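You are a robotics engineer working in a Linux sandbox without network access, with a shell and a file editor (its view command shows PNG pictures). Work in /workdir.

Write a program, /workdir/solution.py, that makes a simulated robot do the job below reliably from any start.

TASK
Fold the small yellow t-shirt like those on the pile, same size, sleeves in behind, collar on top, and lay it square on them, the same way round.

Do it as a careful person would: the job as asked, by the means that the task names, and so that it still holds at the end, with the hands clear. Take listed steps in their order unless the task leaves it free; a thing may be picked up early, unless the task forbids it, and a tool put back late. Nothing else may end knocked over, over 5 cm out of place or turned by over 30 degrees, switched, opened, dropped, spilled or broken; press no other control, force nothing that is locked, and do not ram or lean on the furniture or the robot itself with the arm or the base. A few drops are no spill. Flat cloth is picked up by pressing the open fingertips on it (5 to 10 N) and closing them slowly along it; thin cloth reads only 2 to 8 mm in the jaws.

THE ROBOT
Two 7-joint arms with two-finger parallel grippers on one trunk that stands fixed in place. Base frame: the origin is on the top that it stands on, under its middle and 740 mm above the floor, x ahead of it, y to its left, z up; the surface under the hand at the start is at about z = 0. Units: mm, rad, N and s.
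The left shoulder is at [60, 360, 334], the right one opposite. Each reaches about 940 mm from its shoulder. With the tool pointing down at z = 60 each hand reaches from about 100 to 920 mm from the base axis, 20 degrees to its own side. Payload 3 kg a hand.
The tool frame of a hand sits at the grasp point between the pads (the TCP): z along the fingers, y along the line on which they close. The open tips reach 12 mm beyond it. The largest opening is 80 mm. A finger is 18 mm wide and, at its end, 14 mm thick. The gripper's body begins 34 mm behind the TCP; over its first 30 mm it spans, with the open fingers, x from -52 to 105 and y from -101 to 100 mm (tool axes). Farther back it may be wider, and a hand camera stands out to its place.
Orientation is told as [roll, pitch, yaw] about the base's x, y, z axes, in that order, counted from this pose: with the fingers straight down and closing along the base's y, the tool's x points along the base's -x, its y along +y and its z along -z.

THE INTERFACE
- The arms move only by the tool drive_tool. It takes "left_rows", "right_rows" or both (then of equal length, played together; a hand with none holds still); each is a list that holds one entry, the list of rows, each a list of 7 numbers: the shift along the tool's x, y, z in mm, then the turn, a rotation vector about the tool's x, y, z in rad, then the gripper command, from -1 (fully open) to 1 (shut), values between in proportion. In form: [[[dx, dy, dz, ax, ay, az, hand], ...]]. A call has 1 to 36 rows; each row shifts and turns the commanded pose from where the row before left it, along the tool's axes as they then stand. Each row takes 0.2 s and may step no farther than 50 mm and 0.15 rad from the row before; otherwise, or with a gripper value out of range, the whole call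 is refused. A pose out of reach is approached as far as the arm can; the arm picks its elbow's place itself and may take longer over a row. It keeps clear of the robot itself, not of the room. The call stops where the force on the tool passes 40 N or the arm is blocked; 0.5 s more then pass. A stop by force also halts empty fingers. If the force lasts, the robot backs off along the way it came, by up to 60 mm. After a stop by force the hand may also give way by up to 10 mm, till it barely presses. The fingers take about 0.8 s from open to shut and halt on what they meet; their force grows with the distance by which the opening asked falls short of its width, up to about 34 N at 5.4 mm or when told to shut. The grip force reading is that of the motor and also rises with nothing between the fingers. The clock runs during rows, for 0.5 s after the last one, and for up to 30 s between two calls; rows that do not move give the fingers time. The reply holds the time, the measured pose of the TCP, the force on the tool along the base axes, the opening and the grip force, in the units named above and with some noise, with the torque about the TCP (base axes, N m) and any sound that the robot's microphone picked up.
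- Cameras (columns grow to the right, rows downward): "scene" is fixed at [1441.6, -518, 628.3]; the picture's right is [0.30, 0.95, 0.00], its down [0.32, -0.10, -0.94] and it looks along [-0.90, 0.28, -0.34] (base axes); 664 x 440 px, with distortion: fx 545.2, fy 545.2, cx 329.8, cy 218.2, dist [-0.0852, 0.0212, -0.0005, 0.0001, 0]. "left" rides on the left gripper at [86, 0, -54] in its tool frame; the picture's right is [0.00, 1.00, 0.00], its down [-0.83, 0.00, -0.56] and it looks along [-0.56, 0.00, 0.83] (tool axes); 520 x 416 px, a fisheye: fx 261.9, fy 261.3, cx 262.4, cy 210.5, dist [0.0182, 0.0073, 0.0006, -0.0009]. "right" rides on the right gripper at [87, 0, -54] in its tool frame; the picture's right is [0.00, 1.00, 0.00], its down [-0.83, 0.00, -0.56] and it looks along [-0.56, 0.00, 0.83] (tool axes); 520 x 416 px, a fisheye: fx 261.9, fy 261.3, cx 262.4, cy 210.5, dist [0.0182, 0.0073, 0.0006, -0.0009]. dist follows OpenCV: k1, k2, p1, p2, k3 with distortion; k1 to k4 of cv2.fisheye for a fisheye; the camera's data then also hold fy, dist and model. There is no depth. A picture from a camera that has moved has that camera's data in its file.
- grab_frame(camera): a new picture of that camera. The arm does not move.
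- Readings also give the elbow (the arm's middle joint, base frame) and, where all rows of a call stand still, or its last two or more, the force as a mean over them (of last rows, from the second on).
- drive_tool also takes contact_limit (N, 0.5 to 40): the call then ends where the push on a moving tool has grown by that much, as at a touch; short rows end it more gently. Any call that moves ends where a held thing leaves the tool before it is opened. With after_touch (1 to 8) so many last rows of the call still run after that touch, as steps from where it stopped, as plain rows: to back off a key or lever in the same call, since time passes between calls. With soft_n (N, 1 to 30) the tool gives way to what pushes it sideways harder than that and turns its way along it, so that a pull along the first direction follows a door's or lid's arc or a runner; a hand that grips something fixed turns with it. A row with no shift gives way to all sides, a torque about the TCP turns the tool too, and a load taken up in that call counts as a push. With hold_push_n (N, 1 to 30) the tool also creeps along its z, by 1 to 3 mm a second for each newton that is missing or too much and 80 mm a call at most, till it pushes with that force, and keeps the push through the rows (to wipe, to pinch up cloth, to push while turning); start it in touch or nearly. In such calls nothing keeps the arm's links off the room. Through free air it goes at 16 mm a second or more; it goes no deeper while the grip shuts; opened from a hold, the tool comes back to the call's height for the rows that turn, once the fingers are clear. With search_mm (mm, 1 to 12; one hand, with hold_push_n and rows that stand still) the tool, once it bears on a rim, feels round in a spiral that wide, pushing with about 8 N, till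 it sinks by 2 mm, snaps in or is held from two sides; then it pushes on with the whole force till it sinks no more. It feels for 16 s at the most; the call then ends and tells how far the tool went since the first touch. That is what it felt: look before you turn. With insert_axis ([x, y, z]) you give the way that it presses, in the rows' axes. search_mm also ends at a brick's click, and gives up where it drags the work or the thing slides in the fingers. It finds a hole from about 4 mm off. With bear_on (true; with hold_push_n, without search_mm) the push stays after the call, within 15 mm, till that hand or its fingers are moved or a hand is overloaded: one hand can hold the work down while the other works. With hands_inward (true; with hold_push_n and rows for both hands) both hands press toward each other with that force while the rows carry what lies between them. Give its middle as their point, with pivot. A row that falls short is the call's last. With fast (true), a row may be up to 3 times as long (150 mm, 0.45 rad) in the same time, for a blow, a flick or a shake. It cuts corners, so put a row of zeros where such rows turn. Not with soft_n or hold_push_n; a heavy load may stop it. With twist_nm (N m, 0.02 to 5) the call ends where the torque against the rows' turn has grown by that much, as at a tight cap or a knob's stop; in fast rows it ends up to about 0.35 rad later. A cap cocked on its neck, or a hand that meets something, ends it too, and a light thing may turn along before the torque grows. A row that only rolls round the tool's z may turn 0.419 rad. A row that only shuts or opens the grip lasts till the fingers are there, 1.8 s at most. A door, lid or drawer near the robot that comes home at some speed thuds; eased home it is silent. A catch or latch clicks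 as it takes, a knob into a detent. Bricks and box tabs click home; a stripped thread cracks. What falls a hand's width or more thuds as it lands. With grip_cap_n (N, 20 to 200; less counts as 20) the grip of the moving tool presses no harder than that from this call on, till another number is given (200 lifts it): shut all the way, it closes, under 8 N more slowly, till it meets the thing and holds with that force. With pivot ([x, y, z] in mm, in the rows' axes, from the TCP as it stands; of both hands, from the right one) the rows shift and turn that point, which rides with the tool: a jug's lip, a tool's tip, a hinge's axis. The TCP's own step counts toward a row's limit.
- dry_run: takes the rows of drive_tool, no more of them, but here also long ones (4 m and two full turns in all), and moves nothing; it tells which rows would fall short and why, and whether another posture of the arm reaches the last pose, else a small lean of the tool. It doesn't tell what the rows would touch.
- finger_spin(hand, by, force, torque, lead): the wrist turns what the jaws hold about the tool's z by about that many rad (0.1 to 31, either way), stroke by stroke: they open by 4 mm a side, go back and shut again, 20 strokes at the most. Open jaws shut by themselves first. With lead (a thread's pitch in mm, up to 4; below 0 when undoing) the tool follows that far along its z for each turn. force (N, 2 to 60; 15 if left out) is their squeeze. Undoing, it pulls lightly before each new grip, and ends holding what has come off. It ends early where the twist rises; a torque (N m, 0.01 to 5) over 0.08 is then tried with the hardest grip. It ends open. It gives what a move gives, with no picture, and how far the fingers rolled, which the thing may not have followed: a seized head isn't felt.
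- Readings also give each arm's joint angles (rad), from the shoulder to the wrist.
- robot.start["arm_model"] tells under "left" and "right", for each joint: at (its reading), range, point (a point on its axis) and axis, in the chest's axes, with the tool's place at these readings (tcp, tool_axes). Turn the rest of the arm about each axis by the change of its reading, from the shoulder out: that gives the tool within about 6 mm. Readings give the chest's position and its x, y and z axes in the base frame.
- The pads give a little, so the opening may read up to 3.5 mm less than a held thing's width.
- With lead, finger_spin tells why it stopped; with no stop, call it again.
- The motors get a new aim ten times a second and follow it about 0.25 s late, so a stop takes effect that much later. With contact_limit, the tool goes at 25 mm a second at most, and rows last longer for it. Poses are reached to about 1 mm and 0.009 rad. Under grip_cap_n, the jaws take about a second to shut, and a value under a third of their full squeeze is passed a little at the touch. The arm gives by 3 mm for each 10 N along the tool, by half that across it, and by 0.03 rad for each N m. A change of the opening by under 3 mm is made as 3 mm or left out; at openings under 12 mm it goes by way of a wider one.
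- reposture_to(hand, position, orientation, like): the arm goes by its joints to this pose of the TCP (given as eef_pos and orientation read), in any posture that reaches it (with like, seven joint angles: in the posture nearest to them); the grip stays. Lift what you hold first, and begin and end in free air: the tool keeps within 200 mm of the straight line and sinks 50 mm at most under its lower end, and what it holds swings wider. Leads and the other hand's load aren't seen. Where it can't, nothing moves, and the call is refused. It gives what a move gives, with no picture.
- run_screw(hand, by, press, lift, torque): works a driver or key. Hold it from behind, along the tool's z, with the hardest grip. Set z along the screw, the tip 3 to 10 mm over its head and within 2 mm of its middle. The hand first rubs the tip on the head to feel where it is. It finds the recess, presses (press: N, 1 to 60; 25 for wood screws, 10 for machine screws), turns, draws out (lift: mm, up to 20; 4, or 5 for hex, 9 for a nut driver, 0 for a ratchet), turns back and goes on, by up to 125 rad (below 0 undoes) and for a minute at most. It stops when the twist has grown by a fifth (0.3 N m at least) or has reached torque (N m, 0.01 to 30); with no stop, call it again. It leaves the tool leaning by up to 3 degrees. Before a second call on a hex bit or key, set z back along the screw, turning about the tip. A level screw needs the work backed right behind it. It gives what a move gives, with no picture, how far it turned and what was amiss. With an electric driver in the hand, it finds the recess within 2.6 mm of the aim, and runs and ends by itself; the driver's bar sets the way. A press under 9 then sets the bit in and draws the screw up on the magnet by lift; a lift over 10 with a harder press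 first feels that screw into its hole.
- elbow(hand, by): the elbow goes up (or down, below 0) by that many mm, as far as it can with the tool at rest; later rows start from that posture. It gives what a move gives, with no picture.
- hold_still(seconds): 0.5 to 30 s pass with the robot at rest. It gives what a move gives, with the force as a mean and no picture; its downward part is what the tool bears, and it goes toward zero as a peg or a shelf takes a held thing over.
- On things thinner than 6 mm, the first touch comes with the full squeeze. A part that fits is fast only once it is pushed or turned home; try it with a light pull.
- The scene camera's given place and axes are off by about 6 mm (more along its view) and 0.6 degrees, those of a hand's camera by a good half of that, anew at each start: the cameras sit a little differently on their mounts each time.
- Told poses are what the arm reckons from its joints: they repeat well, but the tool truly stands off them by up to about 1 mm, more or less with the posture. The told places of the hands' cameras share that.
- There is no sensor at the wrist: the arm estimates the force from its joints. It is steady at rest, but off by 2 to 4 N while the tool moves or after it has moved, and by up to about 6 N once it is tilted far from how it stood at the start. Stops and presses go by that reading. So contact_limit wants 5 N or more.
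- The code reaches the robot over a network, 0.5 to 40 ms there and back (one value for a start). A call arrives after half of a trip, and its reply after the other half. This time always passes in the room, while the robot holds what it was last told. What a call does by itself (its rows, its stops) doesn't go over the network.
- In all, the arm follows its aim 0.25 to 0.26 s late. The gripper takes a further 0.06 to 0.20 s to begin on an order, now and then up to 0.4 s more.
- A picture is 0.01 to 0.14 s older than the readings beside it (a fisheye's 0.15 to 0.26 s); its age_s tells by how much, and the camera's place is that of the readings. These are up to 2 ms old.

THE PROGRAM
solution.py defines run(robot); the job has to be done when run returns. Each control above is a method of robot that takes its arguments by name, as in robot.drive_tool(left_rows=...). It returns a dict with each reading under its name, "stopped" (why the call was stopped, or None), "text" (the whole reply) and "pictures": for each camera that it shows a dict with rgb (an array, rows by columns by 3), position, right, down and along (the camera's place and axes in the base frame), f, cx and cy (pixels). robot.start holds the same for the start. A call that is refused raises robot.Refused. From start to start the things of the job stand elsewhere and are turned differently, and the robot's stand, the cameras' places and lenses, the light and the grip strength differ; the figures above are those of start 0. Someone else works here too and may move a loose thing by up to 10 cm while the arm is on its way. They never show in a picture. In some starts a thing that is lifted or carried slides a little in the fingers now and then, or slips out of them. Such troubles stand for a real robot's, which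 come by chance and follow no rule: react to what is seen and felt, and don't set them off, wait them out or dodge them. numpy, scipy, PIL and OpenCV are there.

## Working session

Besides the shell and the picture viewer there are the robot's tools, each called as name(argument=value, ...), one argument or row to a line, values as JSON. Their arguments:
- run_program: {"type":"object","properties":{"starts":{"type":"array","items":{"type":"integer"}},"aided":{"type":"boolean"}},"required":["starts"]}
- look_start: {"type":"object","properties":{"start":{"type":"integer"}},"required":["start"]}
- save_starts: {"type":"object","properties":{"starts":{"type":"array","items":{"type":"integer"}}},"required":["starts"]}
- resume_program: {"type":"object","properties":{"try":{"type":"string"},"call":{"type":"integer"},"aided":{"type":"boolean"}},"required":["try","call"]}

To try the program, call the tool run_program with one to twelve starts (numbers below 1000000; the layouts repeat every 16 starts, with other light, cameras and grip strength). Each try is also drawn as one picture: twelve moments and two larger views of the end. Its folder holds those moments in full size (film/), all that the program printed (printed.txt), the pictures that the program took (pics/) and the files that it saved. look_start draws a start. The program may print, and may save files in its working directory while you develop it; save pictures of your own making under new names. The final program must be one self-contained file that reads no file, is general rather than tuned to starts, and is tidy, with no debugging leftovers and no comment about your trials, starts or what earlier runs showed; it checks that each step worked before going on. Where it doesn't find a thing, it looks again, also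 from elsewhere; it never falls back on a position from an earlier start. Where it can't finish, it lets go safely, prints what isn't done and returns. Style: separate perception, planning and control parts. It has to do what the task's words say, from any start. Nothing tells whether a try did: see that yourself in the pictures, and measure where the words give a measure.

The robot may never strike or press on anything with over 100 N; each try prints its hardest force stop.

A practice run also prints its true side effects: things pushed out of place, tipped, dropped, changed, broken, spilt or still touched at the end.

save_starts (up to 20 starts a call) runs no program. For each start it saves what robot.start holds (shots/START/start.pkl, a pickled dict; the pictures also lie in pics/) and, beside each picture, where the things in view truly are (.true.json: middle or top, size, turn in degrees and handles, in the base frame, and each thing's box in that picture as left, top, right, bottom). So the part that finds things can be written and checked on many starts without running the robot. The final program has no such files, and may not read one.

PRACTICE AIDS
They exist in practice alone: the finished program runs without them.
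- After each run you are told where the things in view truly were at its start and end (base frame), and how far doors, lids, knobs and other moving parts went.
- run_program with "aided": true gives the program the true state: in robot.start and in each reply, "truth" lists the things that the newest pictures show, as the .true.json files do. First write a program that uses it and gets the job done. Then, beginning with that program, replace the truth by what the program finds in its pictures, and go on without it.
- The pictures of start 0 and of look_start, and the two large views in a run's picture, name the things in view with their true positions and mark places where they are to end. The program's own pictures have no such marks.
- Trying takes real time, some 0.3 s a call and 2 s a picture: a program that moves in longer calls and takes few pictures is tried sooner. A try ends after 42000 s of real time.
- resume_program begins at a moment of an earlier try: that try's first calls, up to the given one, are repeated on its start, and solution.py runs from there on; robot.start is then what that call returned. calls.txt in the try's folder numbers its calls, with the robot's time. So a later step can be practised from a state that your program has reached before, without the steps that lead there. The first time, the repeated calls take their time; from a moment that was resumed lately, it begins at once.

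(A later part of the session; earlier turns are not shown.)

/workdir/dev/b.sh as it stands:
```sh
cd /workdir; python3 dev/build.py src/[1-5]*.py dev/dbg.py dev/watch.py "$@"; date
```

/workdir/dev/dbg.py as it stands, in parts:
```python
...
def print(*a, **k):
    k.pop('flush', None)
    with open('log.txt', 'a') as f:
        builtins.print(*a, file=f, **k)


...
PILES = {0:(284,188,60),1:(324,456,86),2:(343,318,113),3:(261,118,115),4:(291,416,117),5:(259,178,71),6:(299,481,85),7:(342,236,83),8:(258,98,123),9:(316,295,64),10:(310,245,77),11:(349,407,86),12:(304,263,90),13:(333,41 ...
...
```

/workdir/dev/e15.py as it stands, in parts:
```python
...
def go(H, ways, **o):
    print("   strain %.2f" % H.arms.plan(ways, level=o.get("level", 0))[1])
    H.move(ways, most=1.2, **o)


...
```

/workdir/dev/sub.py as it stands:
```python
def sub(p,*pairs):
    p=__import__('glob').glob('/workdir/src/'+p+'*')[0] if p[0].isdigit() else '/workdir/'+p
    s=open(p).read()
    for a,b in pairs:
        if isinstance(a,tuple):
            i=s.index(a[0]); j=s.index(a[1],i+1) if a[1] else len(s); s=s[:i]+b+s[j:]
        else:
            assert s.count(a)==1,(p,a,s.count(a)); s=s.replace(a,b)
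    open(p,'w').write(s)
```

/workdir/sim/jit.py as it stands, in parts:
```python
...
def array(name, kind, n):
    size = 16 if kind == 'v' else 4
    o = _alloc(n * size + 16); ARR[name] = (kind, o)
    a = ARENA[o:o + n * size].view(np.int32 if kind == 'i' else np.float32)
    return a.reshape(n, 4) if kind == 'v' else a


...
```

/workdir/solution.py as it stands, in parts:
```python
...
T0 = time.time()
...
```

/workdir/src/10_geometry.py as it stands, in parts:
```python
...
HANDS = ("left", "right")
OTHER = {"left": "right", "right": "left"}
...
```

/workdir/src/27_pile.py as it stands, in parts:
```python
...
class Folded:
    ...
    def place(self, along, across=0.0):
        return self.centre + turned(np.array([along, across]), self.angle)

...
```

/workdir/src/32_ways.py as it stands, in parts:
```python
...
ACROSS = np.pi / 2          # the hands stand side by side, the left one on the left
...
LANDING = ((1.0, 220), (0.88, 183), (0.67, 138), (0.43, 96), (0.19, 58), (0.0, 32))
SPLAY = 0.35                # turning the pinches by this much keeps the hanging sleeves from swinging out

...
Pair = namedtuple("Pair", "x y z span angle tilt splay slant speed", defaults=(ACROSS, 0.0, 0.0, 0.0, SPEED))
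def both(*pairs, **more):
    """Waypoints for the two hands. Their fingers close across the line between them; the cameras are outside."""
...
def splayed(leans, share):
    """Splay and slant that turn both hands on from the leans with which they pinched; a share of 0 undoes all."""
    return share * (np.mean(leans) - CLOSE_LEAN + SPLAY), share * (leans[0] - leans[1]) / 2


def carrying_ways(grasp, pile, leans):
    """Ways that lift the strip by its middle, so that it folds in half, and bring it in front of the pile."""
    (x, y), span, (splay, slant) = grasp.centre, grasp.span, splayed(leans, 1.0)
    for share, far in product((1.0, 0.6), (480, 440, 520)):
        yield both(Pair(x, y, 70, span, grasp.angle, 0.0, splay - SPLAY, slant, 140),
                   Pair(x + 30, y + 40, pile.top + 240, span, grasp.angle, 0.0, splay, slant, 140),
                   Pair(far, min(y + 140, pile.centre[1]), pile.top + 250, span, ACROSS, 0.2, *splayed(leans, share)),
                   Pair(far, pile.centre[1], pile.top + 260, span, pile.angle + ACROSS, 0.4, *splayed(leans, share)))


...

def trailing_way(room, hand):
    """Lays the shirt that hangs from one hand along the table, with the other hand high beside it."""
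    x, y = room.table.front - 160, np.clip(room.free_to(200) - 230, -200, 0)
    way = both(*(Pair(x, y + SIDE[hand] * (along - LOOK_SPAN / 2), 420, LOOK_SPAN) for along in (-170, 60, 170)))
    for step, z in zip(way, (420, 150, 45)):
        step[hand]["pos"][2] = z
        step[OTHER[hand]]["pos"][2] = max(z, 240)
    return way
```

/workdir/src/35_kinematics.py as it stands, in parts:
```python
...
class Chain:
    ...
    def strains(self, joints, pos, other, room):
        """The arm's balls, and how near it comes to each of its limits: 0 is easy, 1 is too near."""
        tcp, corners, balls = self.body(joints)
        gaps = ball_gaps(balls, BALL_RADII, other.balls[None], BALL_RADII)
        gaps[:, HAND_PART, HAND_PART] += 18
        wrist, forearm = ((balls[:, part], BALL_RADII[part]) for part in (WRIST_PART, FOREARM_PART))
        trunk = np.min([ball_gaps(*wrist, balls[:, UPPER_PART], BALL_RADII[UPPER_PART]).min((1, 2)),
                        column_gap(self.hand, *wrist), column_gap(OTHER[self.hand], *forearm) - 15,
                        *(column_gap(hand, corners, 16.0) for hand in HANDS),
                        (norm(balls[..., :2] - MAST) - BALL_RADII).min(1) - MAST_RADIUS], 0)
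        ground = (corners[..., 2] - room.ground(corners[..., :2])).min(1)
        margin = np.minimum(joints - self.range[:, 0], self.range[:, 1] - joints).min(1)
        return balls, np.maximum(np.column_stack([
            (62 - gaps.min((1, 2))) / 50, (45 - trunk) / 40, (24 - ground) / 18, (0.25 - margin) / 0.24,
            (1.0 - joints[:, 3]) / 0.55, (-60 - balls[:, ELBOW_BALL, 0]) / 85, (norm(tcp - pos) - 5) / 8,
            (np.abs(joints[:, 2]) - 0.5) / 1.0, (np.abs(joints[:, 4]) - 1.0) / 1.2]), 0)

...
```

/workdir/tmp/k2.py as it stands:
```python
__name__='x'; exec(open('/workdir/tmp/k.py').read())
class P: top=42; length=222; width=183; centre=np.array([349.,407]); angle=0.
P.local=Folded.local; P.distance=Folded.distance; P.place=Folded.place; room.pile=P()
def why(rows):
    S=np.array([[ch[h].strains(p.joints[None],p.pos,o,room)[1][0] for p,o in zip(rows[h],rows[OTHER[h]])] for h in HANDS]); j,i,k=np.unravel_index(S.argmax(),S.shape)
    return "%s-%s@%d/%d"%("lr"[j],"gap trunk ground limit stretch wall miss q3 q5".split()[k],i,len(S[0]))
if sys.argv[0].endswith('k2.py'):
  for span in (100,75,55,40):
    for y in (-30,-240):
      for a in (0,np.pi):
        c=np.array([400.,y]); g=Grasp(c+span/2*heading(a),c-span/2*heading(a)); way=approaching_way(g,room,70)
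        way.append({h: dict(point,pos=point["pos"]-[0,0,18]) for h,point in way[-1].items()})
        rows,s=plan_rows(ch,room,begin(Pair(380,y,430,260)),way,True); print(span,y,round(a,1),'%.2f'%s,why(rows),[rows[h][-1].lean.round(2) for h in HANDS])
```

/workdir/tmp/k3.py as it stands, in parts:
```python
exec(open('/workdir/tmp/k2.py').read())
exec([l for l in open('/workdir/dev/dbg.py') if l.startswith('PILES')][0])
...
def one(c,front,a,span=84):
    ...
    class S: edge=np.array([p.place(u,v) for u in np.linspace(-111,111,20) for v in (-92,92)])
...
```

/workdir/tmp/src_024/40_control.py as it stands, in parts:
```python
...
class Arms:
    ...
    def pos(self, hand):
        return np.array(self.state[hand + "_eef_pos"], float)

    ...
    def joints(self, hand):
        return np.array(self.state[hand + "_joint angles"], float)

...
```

```bash
cd /workdir && sed -i 's/\*(s>.9)/*int(s>.9)/g' tmp/k3.py && python3 tmp/k3.py
```

```text
0 (284, 188, 60) 0.5 | 0 0.3  | 0 0.1  [ 0.1 -0. ]                0.2 | 0 0.4  | 0 0.5  [-0.3 -0.2]               
1 (324, 456, 86) 0.6 | 0 0.8  | 0 0.4  [0.2 0.2]                  0.6 | 0 0.4  | 0 0.6  [-0.4 -0.1]               
2 (343, 318, 113) 0.6 | 0 0.4  | 0 0.6  [0.2 0.2]                  0.4 | 0 0.3  | 0 0.5  [-0.1  0.1]               
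3 (261, 118, 115) 0.7 | 0 0.6  | 0 0.7  [-0.6 -0.1]                0.1 | 0 0.1  | 0 0.6  [-0.4  0.3]               
4 (291, 416, 117) 0.6 | 0 0.9  | 0 0.4  [0.2 0.2]                  0.6 | 0 0.5  | 0 0.5  [-0.1  0.1]               
5 (259, 178, 71) 0.5 | 0 0.3  | 0 0.5  [0.1 0. ]                  0.2 | 0 0.4  | 0 0.6  [-0.2 -0.2]               
6 (299, 481, 85) 0.8 | 0 0.5  | 0 0.6  [0.2 0.1]                  0.7 | 0 0.5  | 0 0.6  [-0.3 -0.3]               
7 (342, 236, 83) 0.5 | 0 0.2  | 0 0.0  [0.2 0.2]                  0.1 | 0 0.3  | 5 1.3 l-limit@9/27 [-0.1 -0.3]   
8 (258, 98, 123) 0.7 | 0 0.6  | 0 0.6  [-0.8  0.1]                0.2 | 0 0.0  | 0 0.5  [-0.5  0.3]               
9 (316, 295, 64) 0.6 | 0 0.2  | 0 0.4  [0.2 0. ]                  0.4 | 0 0.5  | 0 0.7  [-0.4 -0.4]               
10 (310, 245, 77) 0.6 | 0 0.3  | 0 0.1  [0.2 0.2]                  0.2 | 0 0.3  | 5 1.7 l-limit@9/29 [-0.2 -0.4]   
11 (349, 407, 86) 0.6 | 0 0.2  | 0 0.2  [0.2 0.2]                  0.6 | 0 0.4  | 0 0.4  [-0.3 -0.1]               
12 (304, 263, 90) 0.5 | 0 0.3  | 0 0.5  [0.2 0.2]                  0.4 | 0 0.4  | 0 0.5  [-0.2 -0.2]               
13 (333, 419, 66) 0.6 | 0 0.2  | 0 0.4  [0.2 0.1]                  0.6 | 0 0.5  | 0 0.5  [-0.4 -0.4]               
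14 (313, 217, 83) 0.5 | 0 0.2  | 0 0.4  [0.2 0.1]                  0.2 | 0 0.3  | 5 1.6 l-limit@12/30 [-0.1 -0.3]  
15 (238, 542, 98) 0.8 | 4 1.9 r-miss | 2 1.0 r-stretch@40/43 [-0.2  0.1] 0.7 | 4 1.9 r-miss | 1 1.0 r-miss@39/40 [-0.4 -0. ]
```

```bash
cd /workdir && cat > tmp/k4.py <<'E'
exec(open('/workdir/tmp/k3.py').read())
_b=best
def best(now,ways):
    r=_b(now,ways); print('--',r[1:])
    for i in range(0,len(r[0]['left']),3):
        o=''
        for h in HANDS:
            p=r[0][h][i]; S=ch[h].strains(p.joints[None],p.pos,r[0][OTHER[h]][i],room)[1][0]
            o+=' | %s y%.1f %s %s %s%.1f'%(p.pos.round().astype(int) if h=='left' else '',p.yaw,p.lean.round(1),p.joints.round(1),"gap trunk ground limit stretch wall miss q3 q5".split()[S.argmax()],S.max())
        print(' '.join(o.split()))
    return r
k=int(sys.argv[1]); print(ch['left'].range.T.round(1)); print(one(PILES[k],512,float(sys.argv[2])))
E
python3 tmp/k4.py 10 3.14
```

```text
[[-2.9 -1.7 -2.9  0.1 -2.9 -0.6 -3.6]
 [ 2.9  1.7  2.9  3.   2.9  3.1  2.1]]
-- (np.float64(0.3028495377694566), 0)
| [ 357 -110 47] y-0.0 [-0. -0.3] [ 0.8 0.5 0.1 2.2 -0.9 0.4 1.8] gap0.0 | y3.1 [ 0. -0.7] [ 0.6 0.6 -0.2 2. 0.4 1.2 -3. ] gap0.0
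| [ 365 -100 123] y-0.0 [-0.1 -0.4] [ 0.9 0.3 0.2 2.3 -0.9 0.6 1.8] gap0.0 | y3.1 [-0. -0.9] [ 0.6 0.6 -0.2 1.9 0.4 1.6 -2.9] gap0.0
| [376 -85 202] y-0.0 [-0. -0.6] [ 0.9 0.1 0.2 2.3 -1. 0.6 1.8] gap0.0 | y3.1 [ 0. -1.1] [ 0.6 0.6 -0.2 1.7 0.4 1.9 -2.8] gap0.0
| [387 -70 282] y-0.0 [ 0. -0.6] [ 0.9 -0.1 0.1 2.4 -0.9 0.7 1.7] gap0.0 | y3.1 [ 0. -1.1] [ 0.6 0.5 -0.2 1.5 0.5 2.1 -2.8] gap0.0
| [399 -37 284] y-0.3 [ 0. -0.6] [ 0.8 -0.2 0. 2.5 -0.9 0.3 1.4] gap0.0 | y2.8 [-0. -1.1] [ 0.5 0.5 -0.2 1.6 0.7 2. -2.6] gap0.0
| [415 -5 286] y-0.6 [ 0.1 -0.6] [ 1. -0.2 -0.3 2.7 -0.5 0. 0.6] gap0.0 | y2.5 [-0.1 -1.1] [ 0.5 0.4 -0.2 1.8 0.8 1.8 -2.4] gap0.0
| [435 24 288] y-0.9 [-0.1 -0.7] [ 1.1 -0.2 -0.5 2.7 -0.6 -0.1 0.2] q30.0 | y2.2 [-0.1 -1.1] [ 0.6 0.3 -0.3 2. 1. 1.6 -2.3] gap0.0
| [457 50 290] y-1.3 [-0.4 -0.7] [ 0.9 -0.2 -0.4 2.7 -0.7 -0.3 -0. ] gap0.0 | y1.9 [-0.2 -1. ] [ 0.6 0.1 -0.3 2.1 1. 1.3 -2. ] q50.0
| [480 72 292] y-1.6 [-0.6 -0.6] [ 0.9 -0.1 -0.6 2.6 -1. -0.3 -0.1] q30.1 | y1.6 [-0.2 -0.8] [ 0.7 0. -0.2 2.3 1.1 1. -1.8] q50.1
| [486 201 298] y-1.7 [-0.8 -0.4] [ 0.6 -0.3 -0.5 2.8 -1. -0.4 -0.6] limit0.2 | y1.4 [-0.4 -0.8] [ 0.8 0.2 -0.1 2. 1.1 0.9 -1.5] q50.1
-- (np.float64(1.670406879645732), 5)
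| [455 286 302] y-1.8 [-0.8 -0.1] [-0.3 -0.4 0. 2.9 -1.4 -0.5 -0.5] limit0.7 | y1.3 [-0.4 -0.7] [ 0.9 0.3 -0.1 1.9 1. 0.8 -1.2] q50.0
| [399 286 302] y-1.8 [-0.8 -0.1] [-0.3 -0.6 0. 2.9 -1.9 -0.4 -0. ] q50.7 | y1.3 [-0.6 -0.4] [ 1. 0.3 -0.1 1.9 0.9 1. -0.9] gap0.0
| [319 286 302] y-1.8 [-0.8 -0.1] [-0.4 -0.9 0.1 3.1 -2.1 -0.6 0.2] limit1.3 | y1.3 [-0.6 -0.4] [ 1. 0.2 -0. 2. 0.9 1. -0.9] gap0.0
| [282 295 271] y-1.8 [-0.6 -0.2] [-0.5 -0.8 -0. 3.1 -2.2 -0.7 0.2] limit1.7 | y1.3 [-0.7 -0.4] [ 1.1 0.2 0. 2.1 1. 1. -0.9] q50.0
| [279 295 244] y-1.8 [-0.6 -0.2] [-0.5 -0.7 0. 3.1 -2.2 -0.7 0.2] limit1.4 | y1.3 [-0.7 -0.4] [ 1.1 0.3 0. 2.1 1. 0.9 -0.9] q50.0
| [292 292 220] y-1.8 [-0.4 -0.1] [-0.5 -0.7 0.3 3. -2.2 -0.6 0.3] limit1.0 | y1.3 [-0.7 -0.4] [ 1.1 0.3 0. 2. 1. 0.9 -1. ] gap0.0
| [308 288 195] y-1.8 [-0.4 -0.1] [-0.5 -0.5 0.3 3. -2.2 -0.5 0.3] q51.0 | y1.3 [-0.7 -0.4] [ 1. 0.4 -0. 2. 1. 1. -1.1] q50.0
| [334 283 161] y-1.8 [-0.3 -0.2] [-0.5 -0.2 0.2 2.9 -2.1 -0.4 0.1] q50.9 | y1.3 [-0.7 -0.3] [ 1. 0.5 -0. 2. 1. 1. -1.1] q50.0
| [365 275 125] y-1.8 [-0.3 -0.3] [-0.4 0.1 0.2 2.9 -1.7 -0.4 -0.4] q50.6 | y1.3 [-0.7 -0.3] [ 1. 0.6 -0. 1.9 1. 1. -1.1] q50.0
| [402 267 87] y-1.8 [-0.3 -0.3] [-0.4 0.3 0.2 2.8 -1.4 -0.3 -0.6] q50.3 | y1.3 [-0.7 -0.3] [ 0.9 0.7 -0. 1.8 1. 1. -1.2] q50.0
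('0.1 | 0 0.3  | 5 1.7 l-limit@9/29 [-0.2 -0.4]', np.float64(1.670406879645732))
```

```bash
cd /workdir && cat > tmp/k5.py <<'E'
exec(open('/workdir/tmp/k3.py').read())
def carrying_ways(grasp, pile, leans):
    (x, y), span, (splay, slant) = grasp.centre, grasp.span, splayed(leans, 1.0)
    for ahead in (150,100):
        far=pile.centre[0]+ahead
        yield both(Pair(x, y, 70, span, grasp.angle, 0.0, splay - SPLAY, slant, 140),
                   Pair(x + 30, y + 40, pile.top + 240, span, grasp.angle, 0.0, splay, slant, 140),
                   Pair(MX, min(y + 140, pile.centre[1]), pile.top + 250, span, ACROSS, T1/2, splay, slant),
                   Pair(far, pile.centre[1], pile.top + ZH, span, pile.angle + ACROSS, T1, splay, slant))
def landing_ways(span, pile, leans):
    end, angle = pile.length / 2 - 12, pile.angle + ACROSS
    for begin, share in ((-100, 1.0), (-75, 1.0)):
        yield both(Pair(*pile.centre, pile.top + ZH, span, angle, T2, *splayed(leans, share), 200),
                   *(Pair(*pile.place(end + rest * (begin - end)), pile.top + z, span, angle, 0.7+(T2-.7)*rest,
                          *splayed(leans, share * min(z / 130, 1)), 110) for rest, z in LANDING))
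import re
for T1,T2,MX,ZH in eval(sys.argv[1]):
    R=[(k,a,*one(c,466 if k in(6,15) else 512,a)) for k,c in PILES.items() for a in (0,np.pi)]
    L=np.array([[float(v) for v in r[2][r[2].index('[')+1:-1].split()] for r in R]); s=np.array([r[3] for r in R])
    print(T1,T2,MX,ZH,'strain %.2f'%s.mean(),'P',L[::2].mean(0).round(2),'Q',L[1::2].mean(0).round(2),[(r[0],'PQ'[int(r[1]>1)],float(round(r[3],1))) for r in R if r[3]>.9],flush=True)
E
export OMP_NUM_THREADS=1; python3 tmp/k5.py "[(.4,.6,480,260),(0,0,480,260),(0,.3,480,260)]" > tmp/o1 & python3 tmp/k5.py "[(-.3,-.2,480,260),(0,.15,540,260),(-.2,.2,540,245)]" > tmp/o2; wait; cat tmp/o1 tmp/o2
```

```text
0.4 0.6 480 260 strain 0.73 P [0.06 0.11] Q [-0.25 -0.11] [(7, 'Q', 1.6), (10, 'Q', 2.1), (14, 'Q', 2.0), (15, 'P', 1.2), (15, 'Q', 1.9)]
0 0 480 260 strain 0.86 P [0.01 0.11] Q [-0.26 -0.09] [(0, 'Q', 2.0), (5, 'Q', 2.5), (7, 'Q', 1.6), (9, 'Q', 1.6), (10, 'Q', 2.1), (14, 'Q', 2.1), (15, 'P', 1.0), (15, 'Q', 1.3)]
0 0.3 480 260 strain 0.85 P [0.02 0.12] Q [-0.26 -0.09] [(0, 'Q', 2.0), (5, 'Q', 2.5), (7, 'Q', 1.6), (9, 'Q', 1.6), (10, 'Q', 2.1), (14, 'Q', 2.1), (15, 'P', 1.1), (15, 'Q', 1.3)]
-0.3 -0.2 480 260 strain 0.86 P [-0.07  0.1 ] Q [-0.28 -0.09] [(0, 'Q', 2.0), (1, 'Q', 0.9), (7, 'Q', 1.6), (9, 'Q', 1.6), (10, 'Q', 2.0), (11, 'Q', 1.0), (14, 'Q', 2.0), (15, 'P', 1.0), (15, 'Q', 1.1)]
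0 0.15 540 260 strain 0.71 P [0.02 0.11] Q [-0.19 -0.08] [(9, 'Q', 1.1), (10, 'Q', 2.0), (15, 'P', 1.1), (15, 'Q', 2.1)]
-0.2 0.2 540 245 strain 0.73 P [-0.03  0.11] Q [-0.21 -0.07] [(9, 'Q', 1.6), (10, 'Q', 1.2), (13, 'Q', 1.0), (14, 'Q', 1.0), (15, 'P', 1.1), (15, 'Q', 2.0)]
```

```bash
cd /workdir && python3 tmp/k4.py 10 0 | cut -d'|' -f2 | sed -n '3,22p' | awk 'NR%2==1'; python3 - <<'E'
exec(open('dev/sub.py').read())
sub('35',('(np.abs(joints[:, 4]) - 1.0) / 1.2])','(np.abs(joints[:, 4]) - 1.0) / 1.2, (0.4 - joints[:, 5]) / 1.1])'))
sub('dev/watch.py',('q3 q5','q3 q5 q6')); sub('tmp/k2.py',('q3 q5','q3 q5 q6')); sub('tmp/k4.py',('q3 q5','q3 q5 q6'))
sub('tmp/k5.py',('grasp.angle, 0.0, splay, slant, 140),\n                   Pair(MX','grasp.angle, T0, splay, slant, 140),\n                   Pair(MX'),('T1/2','T1'),('for T1,T2','for T0,T1,T2'),('print(T1','print(T0,T1'))
E
export OMP_NUM_THREADS=1; python3 tmp/k5.py "[(0,.4,.6,480,260),(.3,.5,.6,480,260),(.3,.5,.6,540,260)]" > tmp/o1 & python3 tmp/k5.py "[(-.3,.3,.5,480,260),(0,.4,.5,540,260),(0,.6,.6,440,260)]" > tmp/o2; wait; cat tmp/o1 tmp/o2
```

```text
-- (np.float64(0.25996461325444403), 0)
 [ 448 -100 123] y-3.1 [-0. -1.] [ 0.6 0.9 0.1 1.3 0.5 1.7 -2.6] gap0.0 
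 [471 -70 282] y-3.1 [ 0. -1.1] [ 0.5 0.8 0.1 1.1 0.6 2.1 -2.4] gap0.0 
 [483 -5 286] y-2.5 [ 0.1 -1.1] [ 0.4 0.4 -0. 1.7 0.8 1.7 -2.3] gap0.0 
 [483 50 290] y-1.9 [ 0.2 -1. ] [ 0.4 0.1 -0.1 2.2 1.1 1.4 -2.1] q50.1 
 [486 201 298] y-1.7 [ 0.4 -1.1] [ 0.3 0.1 -0.3 2.2 0.9 1.6 -2.1] gap0.0 
 [455 286 302] y-1.8 [ 0.5 -1.1] [-0.2 0.1 -0. 2.2 0.7 1.9 -2.2] gap0.0 
 [285 294 289] y-1.8 [ 0.7 -1.1] [-0.2 -0.2 -0. 2.6 0.5 1.9 -2.2] gap0.0 
 [233 306 237] y-1.8 [ 0.7 -1.1] [-0.2 -0.2 -0.1 2.8 0.5 1.8 -2.3] gap0.0 
 [315 287 152] y-1.8 [ 0.7 -0.9] [-0.1 0.2 0. 2.6 0.5 1.5 -2.3] gap0.0 
0 0.4 0.6 480 260 strain 0.57 P [0.08 0.12] Q [-0.22 -0.11] [(15, 'P', 1.1), (15, 'Q', 1.9)]
0.3 0.5 0.6 480 260 strain 0.58 P [0.08 0.09] Q [-0.21 -0.11] [(4, 'P', 0.9), (15, 'P', 1.0), (15, 'Q', 2.0)]
0.3 0.5 0.6 540 260 strain 0.56 P [0.08 0.1 ] Q [-0.04 -0.12] [(15, 'P', 1.1), (15, 'Q', 2.1)]
-0.3 0.3 0.5 480 260 strain 0.57 P [0.08 0.12] Q [-0.22 -0.09] [(4, 'P', 1.0), (15, 'P', 1.0), (15, 'Q', 2.0)]
0 0.4 0.5 540 260 strain 0.56 P [0.09 0.12] Q [-0.08 -0.1 ] [(15, 'P', 1.0), (15, 'Q', 2.2)]
0 0.6 0.6 440 260 strain 0.58 P [0.1  0.13] Q [-0.27 -0.09] [(15, 'P', 2.0), (15, 'Q', 1.3)]
```

```bash
cd /workdir && python3 - <<'E'
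exec(open('dev/sub.py').read())
sub('32',(('    for share, far in product','def trailing_way'),'''    for share, (out, ahead) in product((1.0, 0.6), ((540, 150), (470, 120), (420, 80))):
        yield both(Pair(x, y, 70, span, grasp.angle, 0.0, splay - SPLAY, slant, 140),
                   Pair(x + 30, y + 40, pile.top + 240, span, grasp.angle, 0.2, splay, slant, 140),
                   Pair(out, min(y + 140, pile.centre[1]), pile.top + 250, span, ACROSS, 0.45, *splayed(leans, share)),
                   Pair(*pile.centre + (ahead, 0), pile.top + 260, span, pile.angle + ACROSS, 0.45, *splayed(leans, share)))


def landing_ways(span, pile, leans):
    """Ways that set the hem down at the pile's collar and lay both halves down from there."""
    end, angle = pile.length / 2 - 12, pile.angle + ACROSS
    for begin, share in ((-105, 1.0), (-80, 1.0), (-90, 0.7), (-65, 0.7), (-65, 0.3)):
        yield both(Pair(*pile.centre, pile.top + 260, span, angle, 0.6, *splayed(leans, share), 200),
                   *(Pair(*pile.place(end + rest * (begin - end)), pile.top + z, span, angle, 0.7 - 0.1 * rest,
                          *splayed(leans, share * min(z / 130, 1)), 110) for rest, z in LANDING))


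'''))
E
python3 tmp/k3.py | cut -c1-130 | sed -n '4p;9p;11p;16p'; python3 tmp/k4.py 15 3.14 | cut -d'|' -f3 | sed -n '6,26p'
```

```text
3 (261, 118, 115) 0.6 | 0 0.4  | 0 0.7  [-0.7 -0.1]                0.1 | 0 0.1  | 0 0.5  [-0.4  0.3]               
8 (258, 98, 123) 0.7 | 0 0.6  | 0 0.6  [-0.8  0.1]                0.2 | 0 0.1  | 0 0.6  [-0.5  0.3]               
10 (310, 245, 77) 0.5 | 0 0.3  | 0 0.2  [0.2 0.1]                  0.2 | 0 0.4  | 0 0.2  [ 0.1 -0.2]               
15 (238, 542, 98) 0.6 | 1 0.9 r-miss | 2 1.0 r-stretch@38/41 [-0.1  0.2] 0.7 | 0 0.6  | 1 1.6 r-miss@34/36 [-0.3  0.1]   
 y3.1 [-0.2 -1.1] [ 0.6 0.8 -0.1 1.3 0.4 2. -2.6] gap0.0
 y3.1 [-0.2 -1.1] [ 0.6 0.8 -0.1 1.2 0.5 2.2 -2.5] gap0.0
 y2.9 [-0.2 -1.1] [ 0.6 0.7 -0.1 1.2 0.6 2.2 -2.4] gap0.0
 y2.6 [-0.3 -1.1] [ 0.6 0.6 -0.1 1.5 0.8 2. -2.2] gap0.0
 y2.3 [-0.4 -1.1] [ 0.6 0.4 -0.2 1.8 1. 1.8 -2.1] gap0.0
 y2.0 [-0.4 -1. ] [ 0.7 0.3 -0.2 2. 1.1 1.5 -1.9] q50.0
 y1.7 [-0.5 -0.9] [ 0.8 0.2 -0.2 2.1 1.1 1.3 -1.7] q50.1
 y1.6 [-0.4 -0.8] [ 0.9 0.2 -0.1 2. 1.1 1. -1.5] q50.1
 y1.6 [-0.4 -0.8] [ 1. 0.4 -0. 1.7 1.1 0.9 -1.3] q50.1
 y1.7 [-0.4 -0.9] [ 1.1 0.8 0. 1.2 1.1 0.9 -1.2] q50.1
-- (np.float64(1.0724916437815395), 2)
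 y1.7 [-0.4 -1. ] [ 1.2 1. 0.1 0.9 1.1 0.8 -1.2] gap0.2
 y1.7 [-0.6 -0.9] [ 1.2 1. 0.1 1. 1.1 0.9 -1.1] trunk0.5
 y1.7 [-0.9 -0.9] [ 1.1 1.1 0.2 0.8 1.2 1.1 -1. ] trunk0.5
 y1.7 [-1.1 -1. ] [ 1.1 1.2 0.3 0.7 1.3 1.3 -1. ] trunk0.6
 y1.7 [-1.3 -1. ] [ 1.1 1.3 0.4 0.7 1.3 1.3 -1.1] trunk0.8
 y1.7 [-1.2 -1. ] [ 1.1 1.3 0.4 0.7 1.3 1.2 -1.2] trunk0.6
 y1.7 [-1. -1.] [ 1.1 1.2 0.3 0.8 1.3 1.1 -1.2] trunk0.4
 y1.7 [-0.8 -1. ] [ 1.1 1.2 0.2 0.8 1.2 1. -1.3] stretch0.3
 y1.7 [-0.5 -1. ] [ 1.2 1.3 0.2 0.8 1.2 0.8 -1.3] stretch0.5
 y1.7 [-0.3 -1.1] [ 1.2 1.3 0.2 0.8 1.3 0.5 -1.5] stretch0.4
```

```bash
cd /workdir && python3 - <<'E'
exec(open('dev/sub.py').read())
sub('32',(('    for begin, share in ((-105','def trailing_way'),'''    for begin, high, low, tilt in LANDING_STYLES:
        yield both(Pair(*pile.centre, pile.top + 260, span, angle, 0.85 * tilt, *splayed(leans, high), 200),
                   *(Pair(*pile.place(end + rest * (begin - end)), pile.top + z, span, angle, tilt * (1 - 0.15 * rest),
                          *splayed(leans, np.interp(rest, (0, 0.6), (low, high))), 110) for rest, z in LANDING))


'''),('SPLAY = 0.35','''# Where the landing begins, the share of the splay that is kept high up and low down, and the hands' tilt.
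LANDING_STYLES = ((-105, 1, 0.25, 0.7), (-80, 1, 0.25, 0.7), (-90, 1, 0.8, 0.4), (-65, 0.7, 0.7, 0.3), (-65, 0.4, 0.2, 0.7))
SPLAY = 0.35'''))
E
cat > tmp/k6.py <<'E'
exec(open('/workdir/tmp/k3.py').read())
rng=np.random.default_rng(0)
for k in eval(sys.argv[1]):
    for i in range(int(sys.argv[2])):
        c=np.array(PILES[k])+rng.normal(0,[4,4,1.5]); sp=rng.uniform(72,100)
        print(k,round(sp),*['%-52s'%one(c,466 if k in(6,15) else 512,a,sp)[0] for a in (0,np.pi)],flush=True)
E
export OMP_NUM_THREADS=1; python3 tmp/k6.py "[15]" 6 > tmp/o1 & python3 tmp/k6.py "[8,6,4]" 2 > tmp/o2; wait; cat tmp/o1 tmp/o2
```

```text
15 72 1.0 | 2 0.8  | 2 1.5 r-miss@38/39 [-0.1  0.1]        0.9 | 0 0.8  | 4 2.8 r-miss@30/32 [-0.2  0.1]       
15 92 0.5 | 1 1.0 r-stretch | 3 1.0 r-stretch@30/32 [-0.   0.1] 0.6 | 0 0.6  | 2 2.2 r-miss@39/40 [-0.2  0. ]       
15 72 1.0 | 2 0.6  | 2 1.0 r-stretch@39/42 [-0.1  0.1]     0.7 | 1 0.8  | 0 1.2 r-trunk@16/42 [-0.2  0.1]      
15 77 0.8 | 2 0.7  | 4 1.0 r-stretch@29/30 [-0.3  0.1]     0.8 | 1 0.7  | 2 1.1 r-stretch@37/39 [-0.2  0.1]    
15 84 0.7 | 2 0.9 r-stretch | 2 1.0 r-stretch@37/40 [-0.1  0.1] 0.7 | 2 0.6  | 2 1.3 r-miss@36/37 [-0.2  0. ]       
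15 90 0.6 | 2 1.0 r-stretch | 2 1.2 r-stretch@38/39 [-0.1  0.2] 0.4 | 2 0.6  | 2 1.6 r-miss@37/38 [-0.2 -0. ]       
8 72 0.7 | 0 0.5  | 0 0.6  [-0.8  0.1]                    0.2 | 0 0.1  | 0 0.6  [-0.5  0.3]                   
8 92 0.7 | 0 0.5  | 0 0.7  [-0.7 -0.1]                    0.2 | 0 0.1  | 0 0.6  [-0.6  0.3]                   
6 72 1.0 | 1 0.9  | 0 0.5  [0.3 0.1]                      0.7 | 0 0.8  | 0 0.6  [-0.3 -0.3]                   
6 77 0.8 | 0 0.8  | 0 0.6  [0.2 0.1]                      0.8 | 0 0.7  | 0 0.6  [-0.2 -0.3]                   
4 84 0.7 | 0 0.4  | 0 0.4  [0.2 0.1]                      0.6 | 1 0.4  | 0 0.5  [-0.1  0.1]                   
4 90 0.5 | 0 0.8  | 0 0.4  [0.2 0.2]                      0.4 | 0 0.8  | 0 0.4  [-0.1  0.1]                   
```

```bash
cd /workdir && wc -l src/*.py && cat src/50_task.py && cat dev/x1.py dev/b.sh
```

```text
   67 src/10_geometry.py
   68 src/20_vision.py
   25 src/22_table.py
  188 src/25_pattern.py
  126 src/27_pile.py
   50 src/28_sighting.py
  120 src/30_planning.py
  117 src/32_ways.py
  136 src/35_kinematics.py
  112 src/40_control.py
  147 src/45_handling.py
  152 src/50_task.py
 1308 total


# ---------------------------------------------------------------- the task

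MAX_STEPS = 36
MAX_STACKINGS = 4
USUAL_PILE_HEIGHT = 40.0    # till it has been measured
NOT_STACKED = "the shirt does not lie folded on the pile"


class Lost(Exception):
    """Something that the job needs cannot be found."""


class Job:
    """Looks at the shirt again and again, and each time takes the step that its state calls for."""

    def __init__(self, robot):
        self.room = Room()
        self.arms = Arms(robot, self.room)
        self.hands = Handling(self.arms, self.room)
        self.random = np.random.default_rng(1)
        self.place = None           # where the shirt is expected
        self.last = None            # where it was last held
        self.sides_folded = False
        self.holds = []             # the kinds of hold since the sides were last folded
        self.foldings = self.stackings = 0
        self.undone = [NOT_STACKED]

    def survey(self):
        """Finds the table, the pile and its height, and roughly the shirt."""
        room = self.room
        for x, y in ((400, 315), (460, 380), (420, 220)):
            self.hands.overlook({h: (x, y * SIDE[h]) for h in HANDS})
            pictures = [self.arms.picture(hand) for hand in HANDS]
            room.table = find_table(View(pictures))
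            if room.table:
                break
        else:
            raise Lost("the table was not found")
        shirt = sight_shirt(pictures, room.table, 20)
        self.place = shirt.shape.centre if shirt else np.array([340.0, 0.0])
        piles = [find_pile(picture, room.table, USUAL_PILE_HEIGHT) for picture in pictures]
        room.pile = piles[0] or piles[1] or self.seek_pile([], USUAL_PILE_HEIGHT)

    def seek_pile(self, likely, top):
        for place in likely + [(300, y) for y in (250, 500, 0, -250, -500)]:
            pile = find_pile(self.hands.picture_of(place), self.room.table, top)
            if pile:
                return pile
        raise Lost("the pile was not found")

    def measure_pile(self):
        """Takes a close look at the pile, and one from beside it for its height."""
        room = self.room
        for side in (-1, 1, -1):
            first = room.pile = self.seek_pile([room.pile.centre], room.pile.top)
            pictures = [self.hands.picture_of(first.centre, aside) for aside in (150 * side, 0)]
            piles = [find_pile(picture, room.table, first.top) for picture in pictures]
            if all(piles) and norm(piles[1].centre - first.centre) < 4:
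                room.pile = find_pile(pictures[1], room.table, pile_height(pictures, piles)) or first
                return

    def seek_shirt(self):
        height = 10 if self.sides_folded else 4
        for place in [self.place] + [(340, y) for y in (0, -400, 400)]:
            shirt = sight_shirt(self.hands.look(place), self.room.table, height)
            if shirt and not shirt.whole:
                shirt = sight_shirt(self.hands.look(shirt.shape.centre), self.room.table, height)
            if shirt:
                self.place = shirt.shape.centre
                return shirt
        raise Lost("the yellow shirt was not found on the table")

    def step(self):
        """One step towards the folded shirt on the pile."""
        self.undone = [NOT_STACKED]
        if self.sides_folded:
            self.measure_pile()
        shirt = self.seek_shirt()
        if self.sides_folded:
            strip = shirt.folded(-1)
            if max(strip_flaws(strip).values()) < 0.9 + 0.1 * self.foldings:
                return self.stack(strip)
        self.sides_folded, lie = False, fit_shirt(shirt.shape)
        score = lie.score if lie else 0
        if score > max(560 - 15 * len(self.holds), 400) and lie.face_up(shirt.trees) and self.holds[-2:] != ["fold", "fold"]:
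            grasp = self.hands.cheapest_in_reach(folding_grasps(lie))
            if grasp:
                return self.fold_sides(grasp)
        return self.spread(shirt, lie if score > 120 else None)

    def spread(self, shirt, lie):
        """Takes the most promising hold. Holds that have not helped lately give way to others."""
        grasps = tip_grasps(shirt.shape, self.last)
        if lie:
            grasps += spreading_grasps(lie, lie.face_up(shirt.trees))
        if self.last and self.last.kind in ("top", "hem"):
            grasps += turning_grasps(shirt.shape, self.last, shirt.shows_print)
        for grasp in grasps:
            grasp.cost += (2 * (grasp.distance(self.last) < FRESH) + 0.4 * self.holds[-4:].count(grasp.kind)
                           + self.random.uniform(0, 0.08 * min(len(self.holds), 10)))
        grasp = self.hands.cheapest_in_reach(grasps)
        if not grasp:
            raise Trouble("no two corners of the shirt are within reach")
        self.holds.append(grasp.kind)
        self.last = Grasp(*grasp.points.values())
        self.last = self.hands.spread(grasp)
        self.place = self.last.centre

    def fold_sides(self, grasp):
        self.holds.append("fold")
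        self.last = self.hands.fold_sides(grasp)
        self.place, self.sides_folded, self.holds = self.last.centre, True, []
        self.foldings += 1

    def stack(self, strip):
        pile, self.last = self.room.pile, None
        self.hands.stack(carrying_grasp(strip, pile))
        self.place, self.sides_folded = pile.centre, False
        self.stackings += 1
        shirt = sight_shirt([self.hands.picture_of(pile.centre)], self.room.table, pile.top + FOLDED_THICKNESS / 2)
        flaws = final_flaws(shirt and shirt.folded(1), pile)
        self.undone = ["the shirt is on the pile, but " + flaw for flaw, measure in flaws.items() if measure > 1]

    def recover(self):
        for _ in range(2):
            try:
                return self.hands.put_down()
            except Trouble as trouble:
                print("While letting go:", trouble)

    def work(self):
        self.survey()
        for steps_left in range(MAX_STEPS, 0, -1):
            try:
                self.step()
            except Trouble as trouble:
                print("Starting this step anew:", trouble)
                self.recover()
            if not self.undone or NOT_STACKED not in self.undone and (self.stackings == MAX_STACKINGS or steps_left < 10):
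                return


def run(robot):
    job = Job(robot)
    try:
        job.work()
    except (Lost, Trouble, robot.Refused) as reason:
        job.undone.append(str(reason))
        job.recover()
    print("Not done: " + "; ".join(job.undone) if job.undone else "The shirt lies folded on the pile.")

MAX_STACKINGS, MAX_STEPS = 1, 14


def setup():
    global SPLAY
    SPLAY = .4 if START % 2 else .55
cd /workdir; python3 dev/build.py src/[1-5]*.py dev/dbg.py dev/watch.py "$@"; date
```

```bash
cd /workdir && cat src/32_ways.py
```

```text
# ---------------------------------------------------------------- planning: ways of the hands

SPEED = 240.0
PINCH_GAP = 44.0
LOOK_HEIGHT = 430.0
LOOK_SPAN = 260.0
CLOSE_LEAN = 0.3            # hands that are close together lean apart by this much
ACROSS = np.pi / 2          # the hands stand side by side, the left one on the left
FOLD_BACK = ((211, 182, 0), (149, 158, 0.3), (105, 100, 0.5), (70, 56, 0.6), (30, 36, 0.6), (0, 28, 0.6))
LANDING = ((1.0, 220), (0.88, 183), (0.67, 138), (0.43, 96), (0.19, 58), (0.0, 32))
# Where the landing begins, the share of the splay that is kept high up and low down, and the hands' tilt.
LANDING_STYLES = ((-105, 1, 0.25, 0.7), (-80, 1, 0.25, 0.7), (-90, 1, 0.8, 0.4), (-65, 0.7, 0.7, 0.3), (-65, 0.4, 0.2, 0.7))
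SPLAY = 0.35                # turning the pinches by this much keeps the hanging sleeves from swinging out

# Both hands: the middle between them, their distance, the direction from the right one to the left one,
# how they tilt about that line, how much they lean apart beyond their need, and how much both lean to the left.
Pair = namedtuple("Pair", "x y z span angle tilt splay slant speed", defaults=(ACROSS, 0.0, 0.0, 0.0, SPEED))


def both(*pairs, **more):
    """Waypoints for the two hands. Their fingers close across the line between them; the cameras are outside."""
    steps = [pairs[0]]
    for a, b in zip(pairs, pairs[1:]):
        count = int(abs(b.angle - a.angle) / 0.34) + 1
        steps += [Pair(*values)._replace(speed=b.speed) for values in np.linspace(a, b, count + 1)[1:]]
    return [{h: dict(more, pos=at(p[:2] + SIDE[h] * p.span / 2 * heading(p.angle), p.z), yaw=p.angle - np.pi * (h == "left"),
                     lean=(SIDE[h] * p.tilt, -np.clip((LOOK_SPAN - p.span) / 540, 0, CLOSE_LEAN) - p.splay - SIDE[h] * p.slant),
                     speed=p.speed)
             for h in HANDS} for p in steps]


def looking_way(centre):
    return both(Pair(np.clip(centre[0], 340, 380), np.clip(centre[1], -470, 470), LOOK_HEIGHT, LOOK_SPAN, splay=-0.1),
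                gap=PINCH_GAP)


def approaching_way(grasp, room, gap):
    """Down to just above the cloth."""
    way = both(Pair(*grasp.centre, 320, max(grasp.span, 190), (grasp.angle + ACROSS) / 2),
               Pair(*grasp.centre, 150, grasp.span, grasp.angle), gap=gap)
    return way + [{h: dict(way[-1][h], pos=at(point, room.floor(point) + 42)) for h, point in grasp.points.items()}]


def lifting_way(grasp, goal):
    return both(Pair(*grasp.centre, 125, grasp.span, grasp.angle, speed=180), goal)


def nearest_x(room, y, span):
    """How near to the robot the two hands draw the cloth: as near as the arms' feet allow and the shirt needs."""
    offset = np.abs(np.abs(y + np.array([span, -span]) / 2) - SHOULDER["left"][1]).min()
    return max(SHOULDER["left"][0] + np.sqrt(max(200 ** 2 - offset ** 2, 80 ** 2)),
               room.table.front - (330 if span > 300 else 420))


def spreading_station(room, span):
    """Where along the table the shirt can be drawn farthest from the edge, clear of the pile."""
    half = max(span / 2 + 50, 210)
    places = np.arange(min(room.free_to(160) - half, 0), -400, -5)
    return min(places, key=lambda y: nearest_x(room, y, span) - 0.02 * y + 3 * max(-230 - y - span / 2, 0)
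               + 3 * max(room.table.right + half - y, 0), default=-400.0)


def folding_station(room):
    return min(-20.0, room.free_to(room.table.front - 235) - 240)


def spreading_ways(room, hung):
    """Ways that lower the hanging shirt past the table's edge and draw it over that edge towards the robot."""
    front, y, span = room.table.front, spreading_station(room, hung.span), hung.span
    for short, low, tilt in ((0, 24, 0), (0, 30, 0.3), (25, 30, 0.3), (25, 50, 0.5), (80, 60, 0.6)):
        back = nearest_x(room, y, span) + short
        yield both(Pair(front + 55, y, hung.z - 40, span), Pair(front + 55, y, 290, span), Pair(back + 155, y, 120, span),
                   *(Pair(back + x, y, low + z, span, tilt=tilt, speed=150) for x, z in ((50, 30), (0, 0))))


def folding_way(room, hung):
    """Draws the lower side of the hanging shirt onto the table, then lays the front back over it.
    The upper side hangs beyond the fingers and is tucked under on the way down."""
    front, y, span = room.table.front, hung.y, hung.span
    return both(Pair(front + 50, y, 370, span), Pair(front + 50, y, 230, span),
                *(Pair(front - 40 - back, y, z, span, tilt=tilt, speed=130 if tilt else SPEED) for back, z, tilt in FOLD_BACK))


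def splayed(leans, share):
    """Splay and slant that turn both hands on from the leans with which they pinched; a share of 0 undoes all."""
    return share * (np.mean(leans) - CLOSE_LEAN + SPLAY), share * (leans[0] - leans[1]) / 2


def carrying_ways(grasp, pile, leans):
    """Ways that lift the strip by its middle, so that it folds in half, and bring it in front of the pile."""
    (x, y), span, (splay, slant) = grasp.centre, grasp.span, splayed(leans, 1.0)
    for share, (out, ahead) in product((1.0, 0.6), ((540, 150), (470, 120), (420, 80))):
        yield both(Pair(x, y, 70, span, grasp.angle, 0.0, splay - SPLAY, slant, 140),
                   Pair(x + 30, y + 40, pile.top + 240, span, grasp.angle, 0.2, splay, slant, 140),
                   Pair(out, min(y + 140, pile.centre[1]), pile.top + 250, span, ACROSS, 0.45, *splayed(leans, share)),
                   Pair(*pile.centre + (ahead, 0), pile.top + 260, span, pile.angle + ACROSS, 0.45, *splayed(leans, share)))


def landing_ways(span, pile, leans):
    """Ways that set the hem down at the pile's collar and lay both halves down from there."""
    end, angle = pile.length / 2 - 12, pile.angle + ACROSS
    for begin, high, low, tilt in LANDING_STYLES:
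        yield both(Pair(*pile.centre, pile.top + 260, span, angle, 0.85 * tilt, *splayed(leans, high), 200),
                   *(Pair(*pile.place(end + rest * (begin - end)), pile.top + z, span, angle, tilt * (1 - 0.15 * rest),
                          *splayed(leans, np.interp(rest, (0, 0.6), (low, high))), 110) for rest, z in LANDING))


def trailing_way(room, hand):
    """Lays the shirt that hangs from one hand along the table, with the other hand high beside it."""
    x, y = room.table.front - 160, np.clip(room.free_to(200) - 230, -200, 0)
    way = both(*(Pair(x, y + SIDE[hand] * (along - LOOK_SPAN / 2), 420, LOOK_SPAN) for along in (-170, 60, 170)))
    for step, z in zip(way, (420, 150, 45)):
        step[hand]["pos"][2] = z
        step[OTHER[hand]]["pos"][2] = max(z, 240)
    return way
```

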